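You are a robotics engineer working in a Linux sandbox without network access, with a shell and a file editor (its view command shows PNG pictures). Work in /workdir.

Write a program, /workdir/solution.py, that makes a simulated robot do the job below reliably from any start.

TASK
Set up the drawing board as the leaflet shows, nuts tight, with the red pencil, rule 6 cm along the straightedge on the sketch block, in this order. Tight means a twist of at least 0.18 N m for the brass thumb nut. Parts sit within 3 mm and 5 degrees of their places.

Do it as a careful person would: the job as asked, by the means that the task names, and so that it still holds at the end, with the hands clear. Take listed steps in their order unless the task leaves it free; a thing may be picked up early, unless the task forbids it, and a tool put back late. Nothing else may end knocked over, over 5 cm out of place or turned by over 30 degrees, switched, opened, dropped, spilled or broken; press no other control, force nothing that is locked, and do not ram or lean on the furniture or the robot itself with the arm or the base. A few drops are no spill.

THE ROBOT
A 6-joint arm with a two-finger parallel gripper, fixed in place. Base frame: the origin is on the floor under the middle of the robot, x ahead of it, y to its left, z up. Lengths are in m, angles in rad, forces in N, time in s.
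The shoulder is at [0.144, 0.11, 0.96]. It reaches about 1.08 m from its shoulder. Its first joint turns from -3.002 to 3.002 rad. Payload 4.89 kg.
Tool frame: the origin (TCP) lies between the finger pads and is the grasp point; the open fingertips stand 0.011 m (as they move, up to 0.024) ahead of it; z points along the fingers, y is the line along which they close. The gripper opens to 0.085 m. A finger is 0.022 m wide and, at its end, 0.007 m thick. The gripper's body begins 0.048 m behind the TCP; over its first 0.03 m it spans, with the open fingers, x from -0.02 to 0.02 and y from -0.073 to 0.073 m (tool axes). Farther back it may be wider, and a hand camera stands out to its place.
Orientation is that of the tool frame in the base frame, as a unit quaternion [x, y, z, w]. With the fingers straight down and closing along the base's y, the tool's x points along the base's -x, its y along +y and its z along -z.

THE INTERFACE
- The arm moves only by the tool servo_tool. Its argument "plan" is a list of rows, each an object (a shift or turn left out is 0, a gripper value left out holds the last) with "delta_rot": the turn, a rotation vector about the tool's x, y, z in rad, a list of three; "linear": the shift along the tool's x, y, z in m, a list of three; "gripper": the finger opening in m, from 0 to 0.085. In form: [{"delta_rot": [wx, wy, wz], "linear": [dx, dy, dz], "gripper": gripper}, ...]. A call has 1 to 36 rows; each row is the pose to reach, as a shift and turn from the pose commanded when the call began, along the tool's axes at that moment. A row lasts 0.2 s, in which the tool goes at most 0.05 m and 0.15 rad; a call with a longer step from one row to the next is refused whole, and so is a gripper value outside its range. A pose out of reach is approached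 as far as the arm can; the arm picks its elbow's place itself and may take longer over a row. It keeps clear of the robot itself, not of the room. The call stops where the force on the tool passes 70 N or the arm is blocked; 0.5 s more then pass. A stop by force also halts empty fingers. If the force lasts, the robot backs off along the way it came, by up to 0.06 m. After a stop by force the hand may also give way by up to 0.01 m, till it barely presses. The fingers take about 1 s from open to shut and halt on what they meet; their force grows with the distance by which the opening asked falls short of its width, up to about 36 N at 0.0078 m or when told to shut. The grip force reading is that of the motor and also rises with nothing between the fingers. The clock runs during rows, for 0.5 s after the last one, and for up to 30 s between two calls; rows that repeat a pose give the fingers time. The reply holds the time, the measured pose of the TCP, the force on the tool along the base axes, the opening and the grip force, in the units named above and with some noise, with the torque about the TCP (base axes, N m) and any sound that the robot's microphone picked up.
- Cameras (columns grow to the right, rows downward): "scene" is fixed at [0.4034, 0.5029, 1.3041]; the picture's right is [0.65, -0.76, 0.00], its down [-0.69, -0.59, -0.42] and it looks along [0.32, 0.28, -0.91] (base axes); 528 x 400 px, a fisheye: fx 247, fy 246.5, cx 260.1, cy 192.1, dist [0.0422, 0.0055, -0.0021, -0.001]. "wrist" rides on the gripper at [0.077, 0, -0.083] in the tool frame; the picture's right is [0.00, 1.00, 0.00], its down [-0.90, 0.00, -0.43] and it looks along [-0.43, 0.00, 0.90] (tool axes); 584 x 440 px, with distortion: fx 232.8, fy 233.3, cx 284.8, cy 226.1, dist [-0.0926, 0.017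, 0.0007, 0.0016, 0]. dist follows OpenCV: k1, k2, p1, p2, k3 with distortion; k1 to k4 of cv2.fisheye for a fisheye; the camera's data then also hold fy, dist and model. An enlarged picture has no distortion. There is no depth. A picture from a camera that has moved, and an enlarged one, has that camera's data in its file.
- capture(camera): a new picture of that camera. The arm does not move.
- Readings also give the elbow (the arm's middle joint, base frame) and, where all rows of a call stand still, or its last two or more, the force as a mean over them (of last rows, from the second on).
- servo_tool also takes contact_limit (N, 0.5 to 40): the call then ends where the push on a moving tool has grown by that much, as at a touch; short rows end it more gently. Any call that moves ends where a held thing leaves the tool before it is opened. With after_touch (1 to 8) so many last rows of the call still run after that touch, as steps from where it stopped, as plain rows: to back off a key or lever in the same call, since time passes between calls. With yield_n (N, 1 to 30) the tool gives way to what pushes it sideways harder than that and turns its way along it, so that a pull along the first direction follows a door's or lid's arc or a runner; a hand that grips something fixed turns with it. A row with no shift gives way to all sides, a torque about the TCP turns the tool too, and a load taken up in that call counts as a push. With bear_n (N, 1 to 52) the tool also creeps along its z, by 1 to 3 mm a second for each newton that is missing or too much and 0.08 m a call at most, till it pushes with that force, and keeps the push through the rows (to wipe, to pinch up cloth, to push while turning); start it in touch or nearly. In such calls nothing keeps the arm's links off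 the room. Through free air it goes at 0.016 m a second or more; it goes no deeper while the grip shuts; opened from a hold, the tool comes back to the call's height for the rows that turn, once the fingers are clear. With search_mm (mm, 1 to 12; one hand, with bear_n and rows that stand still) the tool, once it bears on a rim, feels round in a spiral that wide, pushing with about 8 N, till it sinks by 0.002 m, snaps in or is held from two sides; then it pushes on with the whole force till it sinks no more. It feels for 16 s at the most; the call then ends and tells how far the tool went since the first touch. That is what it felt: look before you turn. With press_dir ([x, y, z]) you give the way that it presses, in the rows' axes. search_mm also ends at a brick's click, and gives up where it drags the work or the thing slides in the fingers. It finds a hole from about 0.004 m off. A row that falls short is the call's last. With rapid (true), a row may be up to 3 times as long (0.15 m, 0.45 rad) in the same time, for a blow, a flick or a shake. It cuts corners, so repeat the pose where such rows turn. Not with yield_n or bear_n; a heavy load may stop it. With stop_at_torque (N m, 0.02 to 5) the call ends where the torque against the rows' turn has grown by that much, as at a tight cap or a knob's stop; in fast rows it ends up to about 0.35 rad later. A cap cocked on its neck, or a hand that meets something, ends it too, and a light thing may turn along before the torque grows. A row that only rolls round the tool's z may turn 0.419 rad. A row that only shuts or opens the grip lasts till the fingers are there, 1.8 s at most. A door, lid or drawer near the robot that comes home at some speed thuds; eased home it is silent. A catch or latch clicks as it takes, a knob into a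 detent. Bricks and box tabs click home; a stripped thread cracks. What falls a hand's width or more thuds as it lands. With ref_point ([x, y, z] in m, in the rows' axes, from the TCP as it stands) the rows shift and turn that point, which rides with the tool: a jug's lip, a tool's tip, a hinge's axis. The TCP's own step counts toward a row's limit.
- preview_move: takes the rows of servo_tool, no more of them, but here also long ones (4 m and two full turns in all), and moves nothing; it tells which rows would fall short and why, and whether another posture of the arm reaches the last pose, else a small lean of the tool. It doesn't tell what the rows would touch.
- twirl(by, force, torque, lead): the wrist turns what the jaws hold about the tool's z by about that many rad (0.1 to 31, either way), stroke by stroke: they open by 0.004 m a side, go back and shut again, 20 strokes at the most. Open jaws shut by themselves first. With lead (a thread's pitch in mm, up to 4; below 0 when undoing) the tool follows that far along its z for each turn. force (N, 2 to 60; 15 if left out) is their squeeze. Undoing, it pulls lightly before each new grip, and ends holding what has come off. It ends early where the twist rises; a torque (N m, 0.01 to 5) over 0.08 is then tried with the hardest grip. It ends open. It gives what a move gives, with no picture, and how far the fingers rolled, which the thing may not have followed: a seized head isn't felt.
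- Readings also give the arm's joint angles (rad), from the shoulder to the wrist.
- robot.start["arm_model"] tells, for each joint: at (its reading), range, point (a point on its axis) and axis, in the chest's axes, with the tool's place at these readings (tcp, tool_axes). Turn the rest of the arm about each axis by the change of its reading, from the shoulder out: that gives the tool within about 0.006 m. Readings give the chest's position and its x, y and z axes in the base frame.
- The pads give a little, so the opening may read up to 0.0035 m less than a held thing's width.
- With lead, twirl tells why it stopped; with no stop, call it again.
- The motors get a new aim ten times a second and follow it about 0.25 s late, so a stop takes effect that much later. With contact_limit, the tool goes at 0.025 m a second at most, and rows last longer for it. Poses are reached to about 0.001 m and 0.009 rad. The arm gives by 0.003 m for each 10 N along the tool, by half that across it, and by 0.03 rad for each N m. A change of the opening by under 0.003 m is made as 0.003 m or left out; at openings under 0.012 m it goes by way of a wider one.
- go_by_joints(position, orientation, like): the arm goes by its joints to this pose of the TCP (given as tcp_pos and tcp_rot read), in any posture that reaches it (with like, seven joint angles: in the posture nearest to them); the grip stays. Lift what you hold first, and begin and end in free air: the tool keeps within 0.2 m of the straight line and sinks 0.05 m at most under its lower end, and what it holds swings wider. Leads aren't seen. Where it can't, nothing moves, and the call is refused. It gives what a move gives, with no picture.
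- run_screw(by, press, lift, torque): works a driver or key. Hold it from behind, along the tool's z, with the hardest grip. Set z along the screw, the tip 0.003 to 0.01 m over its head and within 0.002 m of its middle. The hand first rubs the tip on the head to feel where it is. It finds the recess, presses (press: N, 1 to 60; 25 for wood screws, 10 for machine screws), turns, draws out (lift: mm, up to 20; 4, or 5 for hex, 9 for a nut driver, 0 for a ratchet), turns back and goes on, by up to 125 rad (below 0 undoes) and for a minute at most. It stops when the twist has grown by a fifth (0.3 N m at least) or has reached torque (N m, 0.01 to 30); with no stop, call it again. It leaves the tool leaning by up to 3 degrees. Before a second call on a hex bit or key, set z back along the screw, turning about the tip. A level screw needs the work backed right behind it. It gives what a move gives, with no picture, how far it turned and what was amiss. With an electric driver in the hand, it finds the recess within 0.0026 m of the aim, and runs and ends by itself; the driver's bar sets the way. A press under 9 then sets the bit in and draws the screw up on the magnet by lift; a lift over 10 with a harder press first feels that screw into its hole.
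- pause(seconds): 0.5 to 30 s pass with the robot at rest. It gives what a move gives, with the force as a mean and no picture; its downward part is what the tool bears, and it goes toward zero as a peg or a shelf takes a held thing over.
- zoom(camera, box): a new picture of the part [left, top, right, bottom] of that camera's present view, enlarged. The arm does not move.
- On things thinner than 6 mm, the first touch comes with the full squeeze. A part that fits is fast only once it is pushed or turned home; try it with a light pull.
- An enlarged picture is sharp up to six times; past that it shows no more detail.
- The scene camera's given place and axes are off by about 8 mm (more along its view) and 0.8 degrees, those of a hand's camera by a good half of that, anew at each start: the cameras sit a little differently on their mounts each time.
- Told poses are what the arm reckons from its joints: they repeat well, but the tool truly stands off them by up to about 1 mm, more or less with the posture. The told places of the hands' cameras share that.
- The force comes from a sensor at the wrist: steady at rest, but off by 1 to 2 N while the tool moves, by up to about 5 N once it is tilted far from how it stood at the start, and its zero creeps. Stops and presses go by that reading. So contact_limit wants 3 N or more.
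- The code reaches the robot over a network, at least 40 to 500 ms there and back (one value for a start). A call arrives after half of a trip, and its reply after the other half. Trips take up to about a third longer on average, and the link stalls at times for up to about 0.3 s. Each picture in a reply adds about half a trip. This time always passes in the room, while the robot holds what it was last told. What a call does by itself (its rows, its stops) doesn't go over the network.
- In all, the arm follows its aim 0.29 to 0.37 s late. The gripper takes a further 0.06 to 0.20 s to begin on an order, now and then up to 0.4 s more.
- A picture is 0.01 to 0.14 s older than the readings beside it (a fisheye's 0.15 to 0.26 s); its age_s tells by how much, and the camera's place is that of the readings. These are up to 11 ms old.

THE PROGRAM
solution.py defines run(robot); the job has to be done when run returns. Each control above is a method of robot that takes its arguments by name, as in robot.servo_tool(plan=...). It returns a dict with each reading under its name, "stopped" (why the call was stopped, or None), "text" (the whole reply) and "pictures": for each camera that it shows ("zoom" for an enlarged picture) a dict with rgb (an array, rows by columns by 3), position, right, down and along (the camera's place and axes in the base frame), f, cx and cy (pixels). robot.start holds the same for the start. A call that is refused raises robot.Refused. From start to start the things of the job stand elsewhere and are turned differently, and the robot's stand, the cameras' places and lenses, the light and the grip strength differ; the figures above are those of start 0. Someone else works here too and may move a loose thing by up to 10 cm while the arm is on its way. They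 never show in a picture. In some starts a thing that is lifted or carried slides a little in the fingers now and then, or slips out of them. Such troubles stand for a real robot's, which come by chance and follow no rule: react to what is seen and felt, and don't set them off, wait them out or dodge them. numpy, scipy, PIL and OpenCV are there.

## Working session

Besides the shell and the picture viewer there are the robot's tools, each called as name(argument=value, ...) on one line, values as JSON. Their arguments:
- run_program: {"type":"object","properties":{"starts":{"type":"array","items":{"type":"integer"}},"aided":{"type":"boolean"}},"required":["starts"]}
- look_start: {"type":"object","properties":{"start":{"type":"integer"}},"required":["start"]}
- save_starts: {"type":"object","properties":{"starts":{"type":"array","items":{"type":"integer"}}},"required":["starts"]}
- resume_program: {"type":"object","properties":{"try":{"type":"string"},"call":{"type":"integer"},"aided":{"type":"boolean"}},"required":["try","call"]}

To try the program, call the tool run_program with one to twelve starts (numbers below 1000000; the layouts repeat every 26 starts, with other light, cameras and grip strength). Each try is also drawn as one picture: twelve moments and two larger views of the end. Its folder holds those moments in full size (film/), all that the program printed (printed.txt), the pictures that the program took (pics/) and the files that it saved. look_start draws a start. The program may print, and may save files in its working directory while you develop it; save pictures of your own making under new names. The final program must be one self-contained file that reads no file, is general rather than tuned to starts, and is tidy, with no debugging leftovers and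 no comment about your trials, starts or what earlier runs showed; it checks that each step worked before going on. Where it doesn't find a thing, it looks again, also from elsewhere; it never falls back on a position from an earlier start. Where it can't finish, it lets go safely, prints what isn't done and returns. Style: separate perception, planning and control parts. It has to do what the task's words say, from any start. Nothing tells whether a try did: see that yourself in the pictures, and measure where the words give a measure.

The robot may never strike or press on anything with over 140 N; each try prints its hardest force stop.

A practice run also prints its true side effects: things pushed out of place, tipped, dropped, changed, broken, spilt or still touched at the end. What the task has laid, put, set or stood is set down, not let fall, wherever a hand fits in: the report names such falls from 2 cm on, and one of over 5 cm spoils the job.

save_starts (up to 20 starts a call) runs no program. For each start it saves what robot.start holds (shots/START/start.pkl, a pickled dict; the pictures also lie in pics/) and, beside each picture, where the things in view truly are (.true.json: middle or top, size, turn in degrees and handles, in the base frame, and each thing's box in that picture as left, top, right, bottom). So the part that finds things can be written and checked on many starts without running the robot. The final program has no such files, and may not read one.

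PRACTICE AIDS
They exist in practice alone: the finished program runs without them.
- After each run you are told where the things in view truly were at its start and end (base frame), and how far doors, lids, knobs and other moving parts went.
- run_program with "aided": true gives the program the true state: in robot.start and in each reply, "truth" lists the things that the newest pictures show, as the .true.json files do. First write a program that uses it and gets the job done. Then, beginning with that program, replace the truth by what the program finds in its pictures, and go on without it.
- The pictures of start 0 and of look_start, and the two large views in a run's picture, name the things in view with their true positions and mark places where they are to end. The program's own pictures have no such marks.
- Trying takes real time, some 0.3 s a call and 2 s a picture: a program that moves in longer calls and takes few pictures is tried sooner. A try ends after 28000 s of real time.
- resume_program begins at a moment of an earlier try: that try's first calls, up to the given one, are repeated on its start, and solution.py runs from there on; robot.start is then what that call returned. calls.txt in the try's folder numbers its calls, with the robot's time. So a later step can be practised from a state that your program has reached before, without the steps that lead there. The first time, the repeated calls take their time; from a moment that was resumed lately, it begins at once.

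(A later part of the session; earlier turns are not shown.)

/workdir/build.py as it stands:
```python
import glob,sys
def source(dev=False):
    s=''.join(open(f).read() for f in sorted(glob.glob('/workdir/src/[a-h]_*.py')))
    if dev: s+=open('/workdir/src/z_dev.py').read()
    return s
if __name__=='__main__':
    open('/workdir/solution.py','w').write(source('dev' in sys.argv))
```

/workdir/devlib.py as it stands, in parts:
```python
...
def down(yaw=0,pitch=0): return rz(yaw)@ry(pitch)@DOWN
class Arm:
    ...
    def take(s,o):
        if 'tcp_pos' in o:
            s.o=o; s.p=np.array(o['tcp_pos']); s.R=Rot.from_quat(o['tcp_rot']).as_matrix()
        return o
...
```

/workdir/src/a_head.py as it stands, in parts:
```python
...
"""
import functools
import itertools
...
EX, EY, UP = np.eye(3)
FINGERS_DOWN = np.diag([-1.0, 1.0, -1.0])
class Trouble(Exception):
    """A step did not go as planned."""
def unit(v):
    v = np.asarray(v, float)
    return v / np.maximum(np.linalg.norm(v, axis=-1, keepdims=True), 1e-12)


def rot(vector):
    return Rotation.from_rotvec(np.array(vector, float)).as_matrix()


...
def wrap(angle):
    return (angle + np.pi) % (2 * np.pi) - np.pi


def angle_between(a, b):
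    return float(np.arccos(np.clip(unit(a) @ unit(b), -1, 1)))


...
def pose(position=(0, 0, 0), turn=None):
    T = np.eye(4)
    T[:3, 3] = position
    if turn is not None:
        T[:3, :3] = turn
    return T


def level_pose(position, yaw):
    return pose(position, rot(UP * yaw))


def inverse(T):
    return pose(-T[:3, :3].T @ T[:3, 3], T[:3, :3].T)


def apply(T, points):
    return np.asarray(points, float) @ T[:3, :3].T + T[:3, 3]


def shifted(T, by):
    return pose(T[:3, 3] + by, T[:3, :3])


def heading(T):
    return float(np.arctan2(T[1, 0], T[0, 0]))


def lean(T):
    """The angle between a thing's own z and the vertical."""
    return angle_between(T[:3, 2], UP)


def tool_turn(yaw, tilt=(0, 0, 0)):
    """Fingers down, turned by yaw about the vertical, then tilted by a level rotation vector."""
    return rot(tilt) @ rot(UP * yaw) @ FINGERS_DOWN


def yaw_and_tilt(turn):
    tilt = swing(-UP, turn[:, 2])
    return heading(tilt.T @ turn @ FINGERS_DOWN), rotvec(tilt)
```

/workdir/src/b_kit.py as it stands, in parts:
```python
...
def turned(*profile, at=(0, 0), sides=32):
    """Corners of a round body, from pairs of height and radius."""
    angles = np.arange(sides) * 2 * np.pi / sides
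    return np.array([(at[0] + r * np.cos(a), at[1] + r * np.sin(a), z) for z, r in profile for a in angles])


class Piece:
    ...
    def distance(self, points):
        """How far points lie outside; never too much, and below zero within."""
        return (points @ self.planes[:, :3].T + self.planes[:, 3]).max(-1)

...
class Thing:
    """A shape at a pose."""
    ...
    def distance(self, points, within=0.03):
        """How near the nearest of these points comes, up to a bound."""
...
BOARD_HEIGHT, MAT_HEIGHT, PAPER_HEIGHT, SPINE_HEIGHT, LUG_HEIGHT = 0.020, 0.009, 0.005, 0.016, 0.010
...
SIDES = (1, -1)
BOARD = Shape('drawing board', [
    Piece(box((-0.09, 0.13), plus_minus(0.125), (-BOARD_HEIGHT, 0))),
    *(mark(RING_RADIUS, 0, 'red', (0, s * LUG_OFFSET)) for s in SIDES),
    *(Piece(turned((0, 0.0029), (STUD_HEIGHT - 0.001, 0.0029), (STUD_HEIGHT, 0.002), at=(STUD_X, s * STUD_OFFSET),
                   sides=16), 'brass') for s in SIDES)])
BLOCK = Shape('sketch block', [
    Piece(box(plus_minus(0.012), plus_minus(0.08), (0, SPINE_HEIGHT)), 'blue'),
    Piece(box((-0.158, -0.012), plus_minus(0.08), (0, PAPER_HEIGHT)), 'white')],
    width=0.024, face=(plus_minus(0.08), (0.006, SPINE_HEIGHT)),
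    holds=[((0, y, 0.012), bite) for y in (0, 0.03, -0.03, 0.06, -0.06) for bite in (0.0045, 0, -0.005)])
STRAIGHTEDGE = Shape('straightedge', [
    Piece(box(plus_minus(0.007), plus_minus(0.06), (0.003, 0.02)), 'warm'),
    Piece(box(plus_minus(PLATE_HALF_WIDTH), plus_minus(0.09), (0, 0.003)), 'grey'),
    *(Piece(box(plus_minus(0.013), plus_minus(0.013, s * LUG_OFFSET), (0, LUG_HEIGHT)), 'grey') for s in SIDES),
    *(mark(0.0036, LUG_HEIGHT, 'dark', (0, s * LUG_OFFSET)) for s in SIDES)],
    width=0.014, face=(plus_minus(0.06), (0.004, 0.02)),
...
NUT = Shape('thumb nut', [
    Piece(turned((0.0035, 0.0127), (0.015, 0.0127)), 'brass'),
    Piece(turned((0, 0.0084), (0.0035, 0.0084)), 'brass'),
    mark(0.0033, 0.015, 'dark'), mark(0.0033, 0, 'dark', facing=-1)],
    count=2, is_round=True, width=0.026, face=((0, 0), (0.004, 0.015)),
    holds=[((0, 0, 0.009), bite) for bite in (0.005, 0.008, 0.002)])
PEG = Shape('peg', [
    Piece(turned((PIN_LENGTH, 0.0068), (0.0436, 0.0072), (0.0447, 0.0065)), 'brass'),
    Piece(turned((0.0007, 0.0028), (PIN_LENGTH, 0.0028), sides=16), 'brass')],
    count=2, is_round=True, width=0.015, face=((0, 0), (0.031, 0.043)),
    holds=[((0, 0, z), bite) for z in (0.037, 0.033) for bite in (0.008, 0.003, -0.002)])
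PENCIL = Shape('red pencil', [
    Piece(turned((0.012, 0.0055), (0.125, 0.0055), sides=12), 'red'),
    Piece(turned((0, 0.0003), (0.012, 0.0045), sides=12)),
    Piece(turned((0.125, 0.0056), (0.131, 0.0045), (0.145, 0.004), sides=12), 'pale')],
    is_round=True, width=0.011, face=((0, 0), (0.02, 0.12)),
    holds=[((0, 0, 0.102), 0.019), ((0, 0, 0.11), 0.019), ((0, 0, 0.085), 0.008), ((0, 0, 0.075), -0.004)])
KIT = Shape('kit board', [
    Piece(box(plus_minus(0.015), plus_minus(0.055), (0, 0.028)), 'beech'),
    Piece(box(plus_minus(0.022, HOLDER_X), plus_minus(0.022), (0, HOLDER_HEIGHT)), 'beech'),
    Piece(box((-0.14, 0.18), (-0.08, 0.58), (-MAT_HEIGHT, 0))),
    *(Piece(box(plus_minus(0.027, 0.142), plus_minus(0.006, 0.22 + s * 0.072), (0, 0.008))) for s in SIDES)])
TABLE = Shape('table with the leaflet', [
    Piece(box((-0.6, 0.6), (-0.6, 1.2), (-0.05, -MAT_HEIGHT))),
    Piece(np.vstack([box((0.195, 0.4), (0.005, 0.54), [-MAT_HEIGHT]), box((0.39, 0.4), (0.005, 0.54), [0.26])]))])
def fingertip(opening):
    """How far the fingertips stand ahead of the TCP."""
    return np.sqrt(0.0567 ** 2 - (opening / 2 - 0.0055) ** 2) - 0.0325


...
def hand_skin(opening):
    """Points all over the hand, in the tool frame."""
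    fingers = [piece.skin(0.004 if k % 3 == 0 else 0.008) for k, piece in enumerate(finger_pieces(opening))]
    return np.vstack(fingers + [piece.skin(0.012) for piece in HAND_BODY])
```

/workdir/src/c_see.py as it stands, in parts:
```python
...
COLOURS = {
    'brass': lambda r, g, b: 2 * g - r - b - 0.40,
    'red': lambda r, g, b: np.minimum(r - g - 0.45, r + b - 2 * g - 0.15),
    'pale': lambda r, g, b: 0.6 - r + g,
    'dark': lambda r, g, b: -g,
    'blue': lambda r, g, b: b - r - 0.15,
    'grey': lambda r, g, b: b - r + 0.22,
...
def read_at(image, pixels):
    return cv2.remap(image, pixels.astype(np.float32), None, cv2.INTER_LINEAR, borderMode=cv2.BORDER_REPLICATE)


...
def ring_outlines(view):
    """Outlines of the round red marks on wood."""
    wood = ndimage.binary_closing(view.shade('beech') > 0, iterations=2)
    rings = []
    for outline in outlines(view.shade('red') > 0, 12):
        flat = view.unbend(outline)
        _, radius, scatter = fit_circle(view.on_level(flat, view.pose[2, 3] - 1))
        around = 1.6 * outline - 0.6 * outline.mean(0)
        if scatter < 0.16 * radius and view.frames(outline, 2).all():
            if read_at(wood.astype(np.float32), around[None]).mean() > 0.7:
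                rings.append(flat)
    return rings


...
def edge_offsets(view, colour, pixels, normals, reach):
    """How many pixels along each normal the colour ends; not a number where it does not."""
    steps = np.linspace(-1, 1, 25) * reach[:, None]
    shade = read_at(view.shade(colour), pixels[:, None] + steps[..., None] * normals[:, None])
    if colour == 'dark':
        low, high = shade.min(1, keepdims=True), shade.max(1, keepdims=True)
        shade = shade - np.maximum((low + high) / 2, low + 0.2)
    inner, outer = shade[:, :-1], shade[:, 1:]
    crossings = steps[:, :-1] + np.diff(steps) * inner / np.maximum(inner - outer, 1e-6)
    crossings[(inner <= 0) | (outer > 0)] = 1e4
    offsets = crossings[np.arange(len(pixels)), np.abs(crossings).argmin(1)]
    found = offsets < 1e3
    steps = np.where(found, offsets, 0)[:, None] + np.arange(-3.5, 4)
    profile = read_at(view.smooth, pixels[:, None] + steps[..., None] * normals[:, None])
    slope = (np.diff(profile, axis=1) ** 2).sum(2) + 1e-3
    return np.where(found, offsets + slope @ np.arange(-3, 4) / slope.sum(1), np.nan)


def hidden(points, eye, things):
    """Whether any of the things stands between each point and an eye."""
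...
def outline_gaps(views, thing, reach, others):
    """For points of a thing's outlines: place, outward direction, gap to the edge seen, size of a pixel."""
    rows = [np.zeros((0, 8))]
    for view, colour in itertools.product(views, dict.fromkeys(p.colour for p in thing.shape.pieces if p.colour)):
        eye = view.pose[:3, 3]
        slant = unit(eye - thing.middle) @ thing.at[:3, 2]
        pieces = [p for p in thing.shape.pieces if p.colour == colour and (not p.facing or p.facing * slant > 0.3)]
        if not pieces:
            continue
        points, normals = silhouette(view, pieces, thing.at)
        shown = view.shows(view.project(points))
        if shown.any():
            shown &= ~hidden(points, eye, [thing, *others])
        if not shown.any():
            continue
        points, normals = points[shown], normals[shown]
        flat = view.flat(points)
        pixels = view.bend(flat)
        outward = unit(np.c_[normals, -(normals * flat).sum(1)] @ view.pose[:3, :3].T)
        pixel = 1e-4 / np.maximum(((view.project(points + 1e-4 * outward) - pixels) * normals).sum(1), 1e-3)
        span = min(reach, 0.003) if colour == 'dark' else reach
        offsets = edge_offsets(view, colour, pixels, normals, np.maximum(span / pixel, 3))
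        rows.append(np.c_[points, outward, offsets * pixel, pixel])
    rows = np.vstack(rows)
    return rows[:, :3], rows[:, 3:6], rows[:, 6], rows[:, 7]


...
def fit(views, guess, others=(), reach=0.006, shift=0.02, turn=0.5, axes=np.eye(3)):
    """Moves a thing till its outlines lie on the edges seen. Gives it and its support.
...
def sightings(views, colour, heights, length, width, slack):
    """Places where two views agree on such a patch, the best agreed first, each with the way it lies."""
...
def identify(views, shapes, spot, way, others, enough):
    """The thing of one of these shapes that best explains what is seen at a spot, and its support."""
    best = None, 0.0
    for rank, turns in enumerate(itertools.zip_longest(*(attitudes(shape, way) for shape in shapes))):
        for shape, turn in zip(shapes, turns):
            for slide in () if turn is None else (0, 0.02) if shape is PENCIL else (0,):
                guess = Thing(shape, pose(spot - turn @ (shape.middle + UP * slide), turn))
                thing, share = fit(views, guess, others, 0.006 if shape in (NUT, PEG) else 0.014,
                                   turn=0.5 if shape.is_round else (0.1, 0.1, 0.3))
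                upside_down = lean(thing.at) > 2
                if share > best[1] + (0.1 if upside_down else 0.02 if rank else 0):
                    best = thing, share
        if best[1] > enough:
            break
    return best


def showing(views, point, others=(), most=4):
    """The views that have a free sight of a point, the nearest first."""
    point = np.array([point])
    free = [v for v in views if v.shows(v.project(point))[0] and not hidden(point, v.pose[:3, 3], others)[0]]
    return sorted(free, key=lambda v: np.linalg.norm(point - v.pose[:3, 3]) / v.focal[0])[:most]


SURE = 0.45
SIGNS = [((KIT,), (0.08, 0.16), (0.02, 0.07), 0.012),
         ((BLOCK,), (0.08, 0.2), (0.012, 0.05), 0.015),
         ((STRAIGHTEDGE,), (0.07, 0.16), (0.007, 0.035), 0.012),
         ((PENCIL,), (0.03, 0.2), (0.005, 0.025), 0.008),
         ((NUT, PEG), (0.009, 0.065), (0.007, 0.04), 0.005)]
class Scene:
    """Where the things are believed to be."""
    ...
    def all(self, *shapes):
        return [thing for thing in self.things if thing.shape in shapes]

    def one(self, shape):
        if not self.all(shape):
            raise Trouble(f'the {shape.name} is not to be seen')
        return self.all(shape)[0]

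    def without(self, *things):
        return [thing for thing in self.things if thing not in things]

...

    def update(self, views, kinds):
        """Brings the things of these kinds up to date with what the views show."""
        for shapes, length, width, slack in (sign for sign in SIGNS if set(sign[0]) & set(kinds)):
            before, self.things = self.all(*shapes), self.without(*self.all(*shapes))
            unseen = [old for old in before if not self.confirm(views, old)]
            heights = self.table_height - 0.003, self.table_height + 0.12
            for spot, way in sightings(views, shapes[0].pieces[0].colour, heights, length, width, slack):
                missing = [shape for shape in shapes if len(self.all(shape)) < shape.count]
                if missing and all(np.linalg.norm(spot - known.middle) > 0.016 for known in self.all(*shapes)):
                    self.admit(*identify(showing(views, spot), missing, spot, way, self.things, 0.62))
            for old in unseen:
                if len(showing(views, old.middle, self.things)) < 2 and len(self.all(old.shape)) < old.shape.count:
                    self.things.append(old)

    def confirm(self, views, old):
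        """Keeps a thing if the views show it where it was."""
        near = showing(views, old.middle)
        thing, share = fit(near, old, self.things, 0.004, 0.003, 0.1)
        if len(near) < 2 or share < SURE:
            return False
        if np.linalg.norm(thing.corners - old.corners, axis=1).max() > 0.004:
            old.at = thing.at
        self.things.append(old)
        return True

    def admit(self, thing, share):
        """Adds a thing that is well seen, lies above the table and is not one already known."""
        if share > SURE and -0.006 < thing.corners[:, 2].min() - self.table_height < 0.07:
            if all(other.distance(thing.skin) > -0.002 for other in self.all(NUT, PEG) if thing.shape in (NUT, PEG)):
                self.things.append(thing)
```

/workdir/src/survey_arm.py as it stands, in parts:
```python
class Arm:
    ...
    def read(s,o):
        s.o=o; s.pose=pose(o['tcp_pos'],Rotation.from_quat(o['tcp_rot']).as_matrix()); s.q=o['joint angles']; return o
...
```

View /workdir/tmp/a.png

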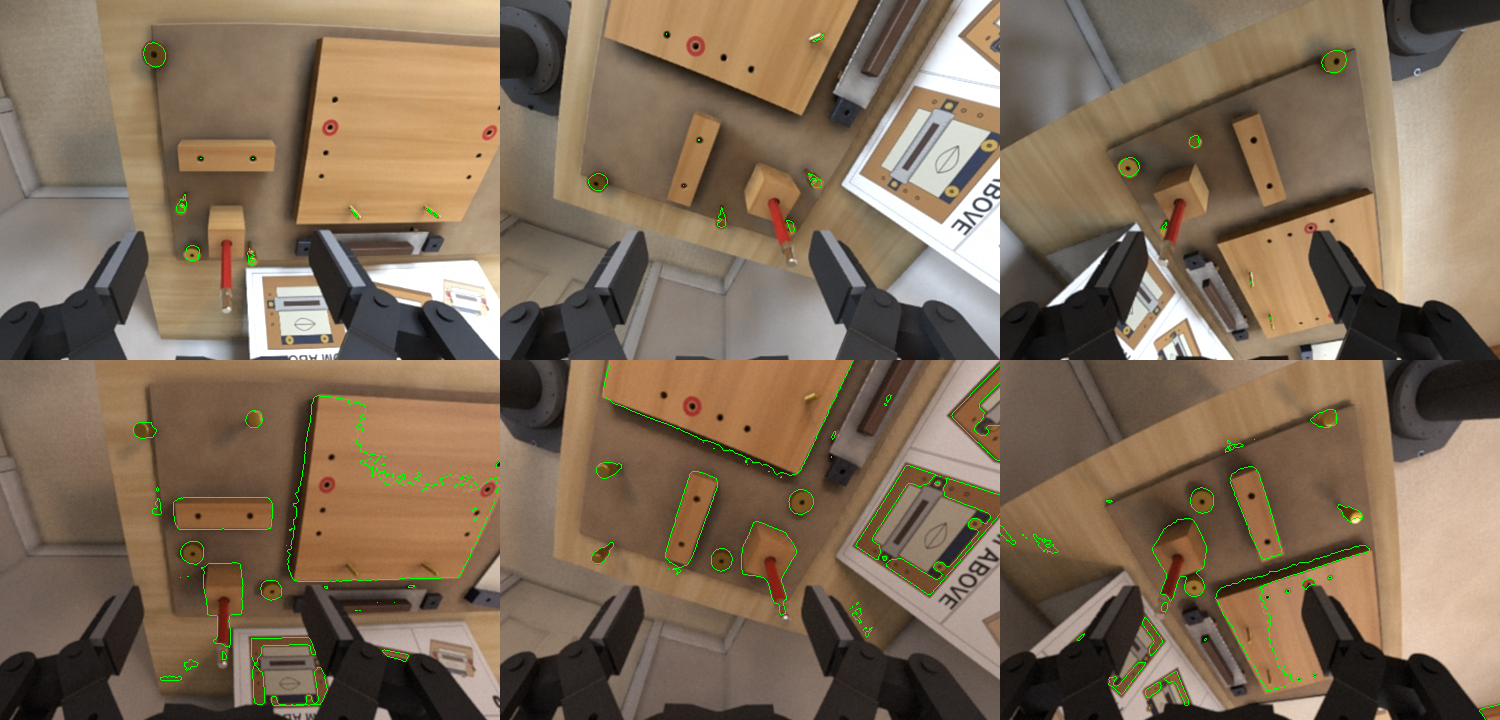

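```bash
cd /workdir && python3 - <<'E'
s=open('src/b_kit.py').read()
s=s.replace("sides=12), 'pale')]","sides=12), 'other')]").replace("(0.012, 0.0045), sides=12)),","(0.012, 0.0045), sides=12), 'other'),").replace("turned((0.012, 0.0055), (0.125, 0.0055), sides=12)","turned((0.012, 0.0053), (0.125, 0.0053), sides=12)")
open('src/b_kit.py','w').write(s)
s=open('src/c_see.py').read()
s=s.replace("    'pale': lambda r, g, b: 0.6 - r + g,\n    'dark': lambda r, g, b: -g,\n","")
s=s.replace("ndimage.binary_closing(view.shade('beech') > 0, iterations=2)","view.shade('warm') > 0")
a=s.index("    steps = np.linspace(-1, 1, 25)"); b=s.index("    inner, outer = shade")
s=s[:a]+'''    steps = np.linspace(-1, 1, 25) * reach[:, None]
    line = pixels[:, None] + steps[..., None] * normals[:, None]
    if colour in COLOURS:
        shade = read_at(view.shade(colour), line)
    else:
        logs = np.log(read_at(view.smooth, line) + 5)
        shade = -logs[..., 1] if colour == 'dark' else np.linalg.norm(logs - logs[:, -1:], axis=2)
        low, high = shade.min(1, keepdims=True), shade.max(1, keepdims=True)
        shade = shade - np.maximum((low + high) / 2, low + 0.2)
'''+s[b:]
s=s.replace('''    """How many pixels along each normal the colour ends; not a number where it does not."""''','''    """How many pixels along each normal the colour ends; not a number where it does not.

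    'dark' is darker than what lies beyond, and 'other' is any colour but that beyond.
    """''')
s=s.replace("span = min(reach, 0.003) if colour == 'dark' else reach","span = reach if colour in COLOURS else min(reach, 0.003)")
s=s.replace('''                                   turn=0.5 if shape.is_round else (0.1, 0.1, 0.3))
                upside_down = lean(thing.at) > 2
                if share > best[1] + (0.1 if upside_down else 0.02 if rank else 0):
''','''                                   turn=0.5 if shape.is_round else (0.001, 0.001, 0.3) if shape is KIT else 0.2)
                upside_down = lean(thing.at) > 2
                if share > best[1] + (0.08 if upside_down else 0.02 if rank else 0) and not (
                        upside_down and shape is PENCIL):
''')
a=s.index("    def update(self"); b=s.index("    def confirm(")
s=s[:a]+'''    def update(self, views, kinds):
        """Brings the things of these kinds up to date. Gives the spots that want a closer look."""
        doubts = []
        for shapes, length, width, slack in (sign for sign in SIGNS if set(sign[0]) & set(kinds)):
            before, self.things = self.all(*shapes), self.without(*self.all(*shapes))
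            unseen = [old for old in before if not self.confirm(views, old)]
            heights = self.table_height - 0.003, self.table_height + 0.12
            for spot, way in sightings(views, shapes[0].pieces[0].colour, heights, length, width, slack):
                missing = [shape for shape in shapes if len(self.all(shape)) < shape.count]
                if missing and all(np.linalg.norm(spot - known.middle) > 0.016 for known in self.all(*shapes)):
                    thing, share = identify(showing(views, spot, self.without(*self.all(BOARD))), missing, spot, way,
                                            self.things, 0.62)
                    if not self.admit(thing, share) and share > 0.2:
                        doubts.append((share, spot, shapes))
            for old in unseen:
                if len(showing(views, old.middle, self.things)) < 2 and len(self.all(old.shape)) < old.shape.count:
                    self.things.append(old)
        return [(spot, shapes) for _, spot, shapes in sorted(doubts, key=lambda d: -d[0])]

    def lacks(self, shapes):
        return any(len(self.all(shape)) < shape.count for shape in shapes)

'''+s[b:]
s=s.replace('''        thing, share = fit(near, old, self.things, 0.004, 0.003, 0.1)
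        if len(near) < 2 or share < SURE:''','''        thing, share = fit(near, old, self.things, 0.004, 0.003, 0.01 if old.shape is KIT else 0.1)
        if len(near) < 2 or share < 0.4:''')
a=s.index("        if share > SURE and -0.006")
s=s[:a]+'''        if share < SURE or not -0.006 < thing.corners[:, 2].min() - self.table_height < 0.07:
            return False
        if thing.shape in (NUT, PEG) and any(other.distance(thing.skin) < -0.002 for other in self.all(NUT, PEG)):
            return False
        self.things.append(thing)
        return True
'''
s=s.replace("SURE = 0.45","SURE = 0.52")
s=s.replace("identify(showing(views, spot, self.without(*self.all(BOARD))), missing, spot, way,\n                                            self.things, 0.62)","identify(showing(views, spot), missing, spot, way, self.things, 0.62)")
s=s.replace("    best = None, 0.0\n    for rank","    best = None, 0.0\n    for rank")
open('src/c_see.py','w').write(s)
E
cat > src/d_plan.py <<'E'


# ======================================================================================
# Planning
# ======================================================================================

class Reach:
    """Which poses the arm can take, from the lengths of its links."""

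    def __init__(self, start):
        model = start['arm_model']
        base, shoulder, _, elbow, wrist, bend, flange = np.array(model['point']) + start['chest position']
        sideways = np.array(model['axis'][1])
        links = [np.linalg.norm(np.cross(b - a, sideways)) for a, b in ((shoulder, elbow), (elbow, wrist))]
        self.base, self.length = base, sum(links) - 0.012
        self.offset, self.step = (bend - base) @ sideways, (flange - bend) @ np.array(model['axis'][5])
        self.hand = (np.array(model['tcp']) + start['chest position'] - bend) @ np.array(model['axis'][6])

    def bearing(self, tool):
        """The first joint's angle at a pose."""
        x, y, _ = tool[:3, 3] - self.hand * tool[:3, 2] - self.base
        return np.arctan2(y, x) - np.arcsin(self.offset / max(np.hypot(x, y), 2 * self.offset))

    def yaw(self, tool):
        """The hand's yaw, counted on from the middle of the wrist's range."""
        return self.bearing(tool) + wrap(yaw_and_tilt(tool[:3, :3])[0] - self.bearing(tool))

    def allows(self, tool):
        sideways = rot(UP * self.bearing(tool)) @ EY
        wrist = tool[:3, 3] - self.hand * tool[:3, 2] - self.base - self.offset * sideways
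        wrist = wrist - abs(self.step) * unit(np.cross(tool[:3, 2], sideways))
        return 0.2 < np.linalg.norm(wrist) < self.length and abs(self.yaw(tool) - self.bearing(tool)) < 2.75

    def drawn_in(self, tool):
        """The pose, shifted towards the robot till it is in reach."""
        inward = unit((self.base - tool[:3, 3]) * (1, 1, 0))
        return next((T for T in (shifted(tool, inward * d) for d in np.arange(0, 0.3, 0.01)) if self.allows(T)), tool)

    def between(self, start, end, stride, swivel):
        """Poses on the straight way to another, the wrist turning within its range."""
        a, b = (np.r_[T[:3, 3], self.yaw(T), yaw_and_tilt(T[:3, :3])[1]] for T in (start, end))
        change = b - a
        count = max(np.linalg.norm(change[:3]) / stride, (abs(change[3]) + np.linalg.norm(change[4:])) / swivel)
        return [pose(x[:3], tool_turn(x[3], x[4:])) for x in np.linspace(a, b, int(count) + 2)[1:]]


def backed(tool, by):
    return shifted(tool, -by * tool[:3, 2])


def slope(tool):
    """The angle between the fingers and straight down."""
    return angle_between(tool[:3, 2], -UP)


def clearance(things, points, within=0.02):
    for thing in things:
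        within = thing.distance(points, within)
    return within


def squared_up(thing):
    """A round thing's pose, turned about its own axis so that its y is level."""
    if not thing.shape.is_round:
        return thing.at
    axis = thing.at[:3, 2]
    level = unit(np.cross(UP, axis)) if np.hypot(*axis[:2]) > 0.06 else unit(np.cross(axis, EX))
    return pose(thing.at[:3, 3], np.c_[np.cross(level, axis), level, axis])


@functools.cache
def grasps(shape):
    """Poses of the tool in a thing's frame, each with what speaks against it."""
    tip, found = fingertip(shape.width), []
    for pitch, (rank, (point, bite)) in itertools.product(np.radians(np.arange(-90, 91, 10)), enumerate(shape.holds)):
        turn = rot(UP * (0 if shape.is_round else np.pi / 2)) @ FINGERS_DOWN @ rot(EY * pitch)
        tool = pose(point - turn[:, 2] * (tip - bite), turn)
        x, _, z = apply(inverse(tool), shape.face).T
        under_pads = np.sum((np.abs(x) < 0.0105) & (z > -0.013) & (z < tip - 0.0005))
        found.append((tool, under_pads, 0.8 * abs(pitch) + 0.04 * rank + 8 * abs(point[1])))
    most = max(under_pads for tool, under_pads, _ in found if slope(tool) < 0.01)
    spins = np.arange(0, 2 * np.pi - 0.01, np.pi / 12 if shape.is_round else np.pi)
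    return [(level_pose((0, 0, 0), spin) @ tool, cost + max(0, 1 - under_pads / most))
            for tool, under_pads, cost in found if under_pads > 0.3 * most for spin in spins]


Transfer = collections.namedtuple('Transfer', 'grasp opening goal')
HOVER, STEEPEST = 0.05, 1.0


class Planner:
    """Chooses grasps, ways and places to look from, keeping clear of what the scene holds."""

    def __init__(self, reach, scene):
        self.reach, self.scene = reach, scene

    def obstacles(self, *but):
        kit = self.scene.all(KIT)
        table = kit[0].at if kit else self.scene.board @ pose((0.035, -0.22, -BOARD_HEIGHT))
        return self.scene.without(*but) + [Thing(TABLE, table)]

    @property
    def travel_height(self):
        """The TCP's height at which the fingertips pass over a pencil that stands in its holder."""
        return self.scene.table_height + 0.2

    def crowding(self, tool, opening, thing, others):
        """What speaks against bringing the open hand to a thing at this pose; infinite if it does not fit."""
        if slope(tool) > STEEPEST or not all(self.reach.allows(backed(tool, d)) for d in (0, HOVER)):
            return np.inf
        hand, everything = hand_skin(opening), others + [thing]
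        shut = apply(tool, hand_skin(thing.shape.width + 0.006))
        if min(clearance(everything, apply(tool, hand), 0.002), clearance(everything, shut, 0.002)) < 0.0014:
            return np.inf
        room = min(clearance(everything, apply(shifted(backed(tool, d), 0.005 * UP), hand), 0.006)
                   for d in (0, 0.015, 0.03, HOVER, 0.09))
        return np.inf if room < 0.0014 else 0.5 * slope(tool) + 3 * (1 - room / 0.006) ** 2

    def turn_cost(self, tool):
        return 0.06 * (self.reach.yaw(tool) - self.reach.bearing(tool)) ** 2

    def best_goal(self, shape, grasp, goals, others):
        """Of the poses that a thing may be put at, the one that suits this grasp best, and its cost."""
        best = np.inf, None
        for goal in sorted(goals, key=lambda g: self.turn_cost(g @ grasp)):
            cost = self.turn_cost(goal @ grasp)
            if cost + 0.5 * slope(goal @ grasp) + 0.05 < best[0]:
                cost += self.crowding(goal @ grasp, shape.width + 0.012, Thing(shape, goal), others)
                best = (cost, goal) if cost < best[0] else best
        return best

    def transfer(self, thing, goals, shunned=()):
        """The best way to take a thing to one of these poses, or None."""
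        at, others = squared_up(thing), self.obstacles(thing)
        options = [(cost + 0.5 * (slope(at @ grasp) + min(slope(g @ grasp) for g in goals[::4]))
                    + self.turn_cost(at @ grasp)
                    + sum(np.linalg.norm(at @ grasp - tried) < 0.5 for tried in shunned), cost, grasp)
                   for grasp, cost in grasps(thing.shape) if slope(at @ grasp) <= STEEPEST]
        best, least = None, np.inf
        for bound, cost, grasp in sorted(options, key=lambda option: option[0]):
            if bound > least - 0.05:
                break
            taking, opening = min((self.crowding(at @ grasp, thing.shape.width + gap, thing, others), thing.shape.width + gap)
                                  for gap in (0.014, 0.008))
            taking += bound - 0.5 * slope(at @ grasp)
            if taking < least:
                putting, goal = self.best_goal(thing.shape, grasp, goals, others)
                total = taking + putting - 0.5 * min(slope(g @ grasp) for g in goals[::4])
                if total < least:
                    best, least = Transfer(grasp, opening, goal), total
        return best

    def rests(self, thing):
        """Free places on the mat to set a thing down at, from where it is easier to take."""
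        kit, others = self.scene.one(KIT).at, self.obstacles(thing)
        turn = rot(EY * np.pi / 2) if lean(thing.at) > 2 else np.eye(3)
        if not thing.shape.is_round:
            turn = rot(UP * heading(thing.at))
        corners = thing.shape.corners @ turn.T
        middle = (corners.min(0) + corners.max(0)) / 2 * (1, 1, 0) + UP * corners[:, 2].min()
        for x, y in itertools.product((-0.04, -0.07, 0), (0.46, 0.49, 0.43, 0.04, -0.02)):
            at = pose(apply(kit, (x, y, 0)) - middle, turn)
            if clearance(others, Thing(thing.shape, shifted(at, 0.02 * UP)).skin) > 0.012:
                yield spun(at, thing.middle * 0 + apply(at, thing.shape.middle)) if thing.shape.is_round else [at]

    def lift(self, tool, load, others, height):
        """Where to take a thing first: straight up, or back along the fingers if that is freer."""
        def room(way):
            points = np.vstack([hand_skin(load.shape.width), load.skin])
            return min(clearance(others, apply(shifted(tool, way * d), points), 0.004) for d in (0.012, 0.025))
        way = UP if slope(tool) < 0.05 or room(UP) >= room(-tool[:3, 2]) - 0.0005 else -tool[:3, 2]
        return self.reach.drawn_in(shifted(tool, way * height / way[2]))

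    def route(self, start, end, opening, load=None, others=None):
        """The stops of a free way between two poses: low with a load, and over everything without."""
        others = self.obstacles() if others is None else others
        points = np.vstack([hand_skin(round(opening, 3))[::2]] + ([load.skin] if load else []))
        wanted = min([0.012] + [clearance(others, apply(T, points)) - 0.001 for T in (start, end)])
        far = np.linalg.norm(end[:2, 3] - start[:2, 3]) > 0.02 or np.linalg.norm(end[:3, :3] - start[:3, :3]) > 0.2
        lowest = max(start[2, 3], end[2, 3], self.travel_height if far and not load else 0)
        spots = [None] + [apply(self.scene.board, spot) for spot in ((0, 0, 0), (-0.1, -0.16, 0), (-0.08, 0.16, 0))]
        options = itertools.product(np.arange(0, 0.2, 0.015), range(len(spots)), (False, True))
        best, most = None, -np.inf
        for rise, k, slanting in sorted(options, key=lambda o: o[0] + 0.04 * bool(o[1]) + 0.01 * o[2]):
            height = lowest + rise
            ups = [backed(T, (height - T[2, 3]) / np.cos(slope(T))) if slanting else shifted(T, UP * (height - T[2, 3]))
                   for T in (start, end)]
            turning = [] if k == 0 else [pose(np.r_[spots[k][:2], height], T[:3, :3]) for T in (start, end)]
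            stops = [self.reach.drawn_in(T) for T in (ups[0], *turning, ups[1])] + [end]
            room = 0.012
            for T in (T for a, b in zip([start] + stops, stops) for T in self.reach.between(a, b, 0.012, 0.1)):
                room = clearance(others, apply(T, points), room)
                if room <= most:
                    break
            if room >= wanted:
                return stops
            if room > most:
                best, most = stops, room
        if most < 0.001:
            raise Trouble('there is no free way')
        return best

    def stand(self, mount, eye, target):
        """The pose of the tool with the camera at a place and a target in its free field."""
        toward = target - eye
        yaw = np.arctan2(*(target - self.reach.base)[1::-1])
        ahead = np.arctan2(toward @ rot(UP * yaw) @ EX, -toward[2])
        turn = tool_turn(yaw, rot(UP * yaw) @ EY * (np.clip(ahead, -0.25, 0.5) - ahead))
        tool = pose(eye - turn @ mount[:3, 3], turn)
        return shifted(tool, UP * max(0, self.travel_height - tool[2, 3]))

    def stands(self, mount, target, thing=None):
        """Three poses from which a target is seen well, far apart."""
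        others, hand, found = self.obstacles(thing), hand_skin(0.085)[::3], []
        around = target + 0.012 * np.vstack([np.eye(3)[:2], -np.eye(3)[:2], UP]) + 0.004 * UP
        for radius, angle in [(0, 0), *itertools.product((0.08, 0.15, 0.24), np.arange(12) * np.pi / 6)]:
            eye = np.r_[target[:2] + radius * np.array([np.cos(angle), np.sin(angle)]), self.travel_height + 0.085]
            tool = self.stand(mount, eye, target)
            if self.reach.allows(tool) and clearance(others, apply(tool, hand)) > 0.015:
                found.append((tool, unit(eye - target), hidden(around, eye, others).mean() + 0.3 * slope(tool)
                              + 0.5 * (radius > 0.2)))
        if len(found) < 3:
            raise Trouble('there is no place to look from')
        best = max(itertools.combinations(found, 3),
                   key=lambda c: np.linalg.norm(np.cross(c[1][1] - c[0][1], c[2][1] - c[0][1])) ** 0.5
                   - 0.5 * sum(option[2] for option in c))
        return [option[0] for option in best]


def spun(at, about=None):
    """A pose in each of 24 turns about the vertical."""
    about = at[:3, 3] if about is None else about
    return [level_pose(about, yaw) @ shifted(at, -about) for yaw in np.arange(24) * np.pi / 12]
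E
sed -i 's/thing.middle \* 0 + apply/apply/' src/d_plan.py; sed -i 's/^import functools$/import collections\nimport functools/; /^from scipy import ndimage$/d' src/a_head.py
python3 t7.py 0x 2>/dev/null; python3 t7.py 1 2 3 4 5 6 > tmp/o1 & sleep 1; python3 t7.py 7 8 9 10 11 12 > tmp/o2; wait; cat tmp/o1 tmp/o2 | cut -c1-130
cat > t9.py <<'E'
from off import *
SH={s.name:s for s in (BOARD,KIT,BLOCK,STRAIGHTEDGE,PENCIL,NUT,PEG)}
start=pickle.load(open('shots/0/start.pkl','rb')); R=Reach(start); 
if sys.argv[1]=='1': print(vars(R),len(hand_skin(0.04)))
for s in map(int,sys.argv[1:]):
    B,th=pickle.load(open(f'tmp/scene{s}.pkl','rb')); sc=Scene(B); sc.things=[Thing(SH[n],a) for n,a in th]; P=Planner(R,sc)
    for t in sc.all(NUT,PEG,BLOCK,STRAIGHTEDGE):
        if lean(t.at)<0.2: t.at=level_pose(t.at[:3,3],heading(t.at))
    jobs=[(sc.one(BLOCK),[B@pose((0.105,0,0))])]+[(n,spun(B@pose((0.105,k*0.055,0.023)))) for n,k in zip(sc.all(NUT),SIDES)]+[(sc.one(STRAIGHTEDGE),[B@level_pose((0,0,0.005),a) for a in (0,np.pi)])]+[(n,spun(B@pose((0,k*0.103,-0.0095)))) for n,k in zip(sc.all(PEG),SIDES)]+[(sc.one(PENCIL),[B@pose((-0.024,0,0.005))])]
    out=f'{s}'
    for t,goals in jobs:
        t0=time.time(); r=P.transfer(t,goals); tag=''
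        if r is None:
            for g in P.rests(t):
                r=P.transfer(t,g); tag='PARK'
                if r: break
        if r is None: out+=f' | {t.shape.name[-4:]} NONE'; continue
        tool=squared_up(t)@r.grasp; ob=P.obstacles(t)
        cl=clearance(ob,apply(shifted(tool,0.005*UP),hand_skin(r.opening)),0.01)
        load=Thing(t.shape,inverse(r.grasp)); up=P.lift(tool,load,ob,0.07 if t.shape is PENCIL else 0.025); end=shifted(r.goal@r.grasp,UP*(0.042 if t.shape in(BLOCK,PEG) else 0.02))
        t1=time.time()
        try: st=P.route(up,end,t.shape.width,load,ob); h=f'h{(max(x[2,3] for x in st)-tool[2,3])*100:.0f}v{len(st)}'
        except Trouble: h='NOROUTE'
        out+=f' | {t.shape.name[-4:]}{tag} {np.degrees(slope(tool)):.0f}>{np.degrees(slope(r.goal@r.grasp)):.0f} g{(r.opening-t.shape.width)*500:.0f} c{cl*1000:.0f} {h} {t1-t0:.0f}+{time.time()-t1:.0f}s'
        if t.shape is not PENCIL: t.at=r.goal
    print(out)
E
python3 t9.py 1 2 3 4 5 6 > tmp/o1 & sleep 1; python3 t9.py 7 8 9 10 11 12 > tmp/o2; wait; cat tmp/o1 tmp/o2
```

```text
1 t 2 2 n=8 | oard 0.2 -0.3 0/0 | lock 0.1 0.7 0/0 | edge 0.6 -0.2 1/0 | ncil 0.7 0.9 1/2 |  nut 0.5 -0.7 3/0 s0.87 | peg 0.3 -0.8
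2 t 5 2 n=8 | oard 0.4 0.2 0/0 | lock 0.4 -0.5 2/0 | edge 0.7 0.2 1/0 | ncil 0.8 1.0 1/2 | peg 0.3 -0.1 1/0 s0.82 |  nut 0.2 -0.1 
3 t 3 2 n=8 | oard 0.5 0.3 0/0 | lock 0.4 -1.1 1/0 | edge 0.7 0.3 1/0 | ncil 0.7 0.6 1/2 | peg 0.2 -0.2 0/0 s0.86 | peg 0.2 0.1 0/
4 t 10 4 n=7 | oard 1.4 -0.2 0/0 | lock 0.9 -2.2 2/0 | edge 1.4 2.4 2/0 | ncil 1.2 0.7 1/2 |  nut 0.3 -0.7 1/0 s0.77 |  nut 0.7 0.
5 t 11 2 n=7 | oard 1.8 0.4 0/0 | lock 0.9 -1.5 1/0 | edge 2.9 3.7 2/0 | ncil 2.3 0.3 1/2 |  nut 0.4 -0.5 2/0 s0.67 | peg 1.0 -0.6
6 t 3 2 n=8 | oard 0.4 -0.2 0/0 | lock 0.6 -1.1 2/0 | edge 0.9 -0.6 1/0 | ncil 1.0 0.5 1/2 |  nut 0.3 0.0 1/0 s0.92 | peg 0.8 -0.0
7 t 2 1 n=8 | oard 0.3 -0.2 0/0 | lock 0.0 -2.8 2/0 | edge 0.7 -0.2 2/0 | ncil 1.2 9.0 1/2 | peg 0.3 -0.1 1/0 s0.78 |  nut 0.1 -0.
8 t 3 1 n=8 | oard 0.4 0.2 0/0 | lock 0.6 -3.3 1/0 | edge 0.7 -0.4 1/0 | ncil 1.3 1.0 1/2 | peg 0.2 -0.5 0/0 s0.78 |  nut 0.2 -0.8
9 t 3 2 n=8 | oard 0.3 -0.3 0/0 | lock 0.4 -1.6 1/0 | edge 0.2 0.4 2/0 | ncil 0.7 7.2 2/2 | peg 0.2 -0.3 1/0 s0.83 |  nut 0.3 -0.3
10 t 5 2 n=8 | oard 1.0 -0.4 0/0 | lock 0.7 0.4 0/0 | edge 1.1 -0.9 1/0 | ncil 0.3 5.2 2/2 | peg 1.1 -0.2 1/0 s0.82 |  nut 0.3 -0.
11 t 3 2 n=8 | oard 0.5 -0.4 0/0 | lock 0.5 -1.1 1/0 | edge 0.7 -0.9 1/0 | ncil 0.4 0.8 1/2 |  nut 0.9 -0.2 6/0 s0.81 | peg 0.1 -1
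12 t 4 2 n=7 | oard 0.2 0.1 0/0 | lock 0.2 0.9 0/0 | edge 0.4 -0.3 1/0 | ncil 0.3 0.4 1/2 |  nut 0.2 -0.4 0/0 s0.84 |  nut 0.2 -0.
{'base': array([0.0599, 0.0001, 0.9601]), 'length': np.float64(0.8050080921787923), 'offset': np.float64(0.13404151000000003), 'step': np.float64(-0.09998598999999998), 'hand': np.float64(0.2420682400000002)} 1991
1 | lock 0>0 g7 c10 h6v3 0+0s |  nut 0>0 g7 c5 h6v3 1+0s |  nut 0>0 g7 c7 h6v5 1+0s | edge 0>0 g7 c10 h7v3 0+0s | peg 0>0 g7 c8 h8v3 1+0s | peg 0>0 g7 c10 h17v3 1+2s | ncil 1>0 g7 c10 h7v3 1+0s
2 | lock 0>0 g7 c10 h6v3 0+0s |  nut 0>0 g7 c10 h6v3 1+0s |  nut 10>10 g7 c7 h14v3 3+1s | edge 0>0 g7 c10 h7v3 0+0s | peg 0>0 g7 c10 h7v3 1+0s | peg 0>0 g7 c10 h5v3 1+0s | ncil 1>0 g7 c10 h7v3 0+0s
3 | lock 40>40 g7 c10 h6v3 1+0s |  nut 49>0 g7 c6 h7v5 1+0s |  nut 16>0 g7 c7 h7v5 1+0s | edge 0>0 g7 c10 h7v3 0+0s | peg 0>0 g7 c7 h7v3 0+0s | peg 0>0 g7 c10 h5v3 0+0s | ncil 1>0 g7 c10 h7v3 0+0s
4 | lock 0>0 g7 c10 h6v3 0+0s |  nut 0>0 g7 c7 h6v3 0+0s |  nut 0>0 g7 c10 h14v3 1+1s | edge 0>0 g7 c10 h7v3 0+0s | peg 0>0 g7 c9 h7v3 1+0s | ncil 1>0 g7 c10 h7v3 0+0s
5 | lock 0>0 g7 c10 h6v3 0+0s |  nut 0>0 g7 c8 h6v3 0+0s |  nut 10>10 g7 c7 h6v5 1+0s | edge 0>0 g7 c10 h7v3 0+0s | peg 0>0 g7 c7 h7v3 1+0s | ncil 1>0 g7 c10 h7v3 0+0s
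6 | lock 10>10 g7 c10 h6v3 0+0s |  nut 0>0 g7 c10 h6v3 1+0s |  nut 10>10 g7 c8 h6v3 1+0s | edge 0>0 g7 c10 h7v3 0+0s | peg 0>0 g7 c10 h7v3 1+0s | peg 0>0 g7 c10 h5v3 1+0s | ncil 1>0 g7 c10 h7v3 0+0s
7 | lock 0>0 g7 c10 h6v3 0+0s |  nut 32>10 g7 c7 h7v5 1+0s |  nut 16>0 g7 c7 h7v5 1+0s | edge 0>0 g7 c10 h7v3 0+0s | peg 0>0 g7 c10 h7v3 1+0s | peg 30>30 g7 c4 h5v5 11+0s | ncil 1>0 g7 c10 h7v3 0+0s
8 | lock 0>0 g7 c10 h6v3 0+0s |  nut 0>0 g7 c6 h6v3 0+0s |  nut 0>0 g7 c7 h6v3 0+0s | edge 0>0 g7 c10 h7v3 0+0s | peg 0>0 g7 c7 h5v3 1+0s | peg 20>20 g7 c5 h5v3 4+0s | ncil 1>0 g7 c10 h7v3 0+0s
9 | lock 40>40 g7 c10 h6v3 0+0s |  nut 0>0 g7 c9 h6v3 0+0s |  nut 0>0 g7 c9 h6v5 0+0s | edge 0>0 g7 c10 h7v3 0+0s | peg 0>0 g7 c10 h7v3 1+0s | peg 0>0 g7 c10 h16v3 1+1s | ncil 2>0 g7 c10 h7v3 0+0s
10 | lock 0>0 g7 c10 h6v3 0+0s |  nut 0>0 g7 c5 h6v3 0+0s |  nut 0>0 g7 c5 h7v5 2+0s | edge 0>0 g7 c10 h7v3 0+0s | peg 0>0 g7 c10 h8v3 0+0s | peg 0>0 g7 c10 h5v3 0+0s | ncil 2>0 g7 c10 h7v3 0+0s
11 | lock 0>0 g7 c10 h6v3 0+0s |  nut 0>0 g7 c10 h6v3 0+0s |  nut 0>0 g7 c10 h6v3 0+0s | edge 0>0 g7 c10 h7v3 0+0s | peg 0>0 g7 c7 h8v3 1+0s | peg 0>0 g7 c7 h11v5 0+1s | ncil 1>0 g7 c10 h7v3 0+0s
12 | lock 0>0 g7 c10 h6v3 0+0s |  nut 10>10 g7 c6 h6v3 1+0s |  nut 31>10 g7 c7 h7v3 0+0s | edge 0>0 g7 c10 h7v3 0+0s | peg 0>0 g7 c10 h7v3 0+0s | ncil 1>0 g7 c10 h7v3 0+0s
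```

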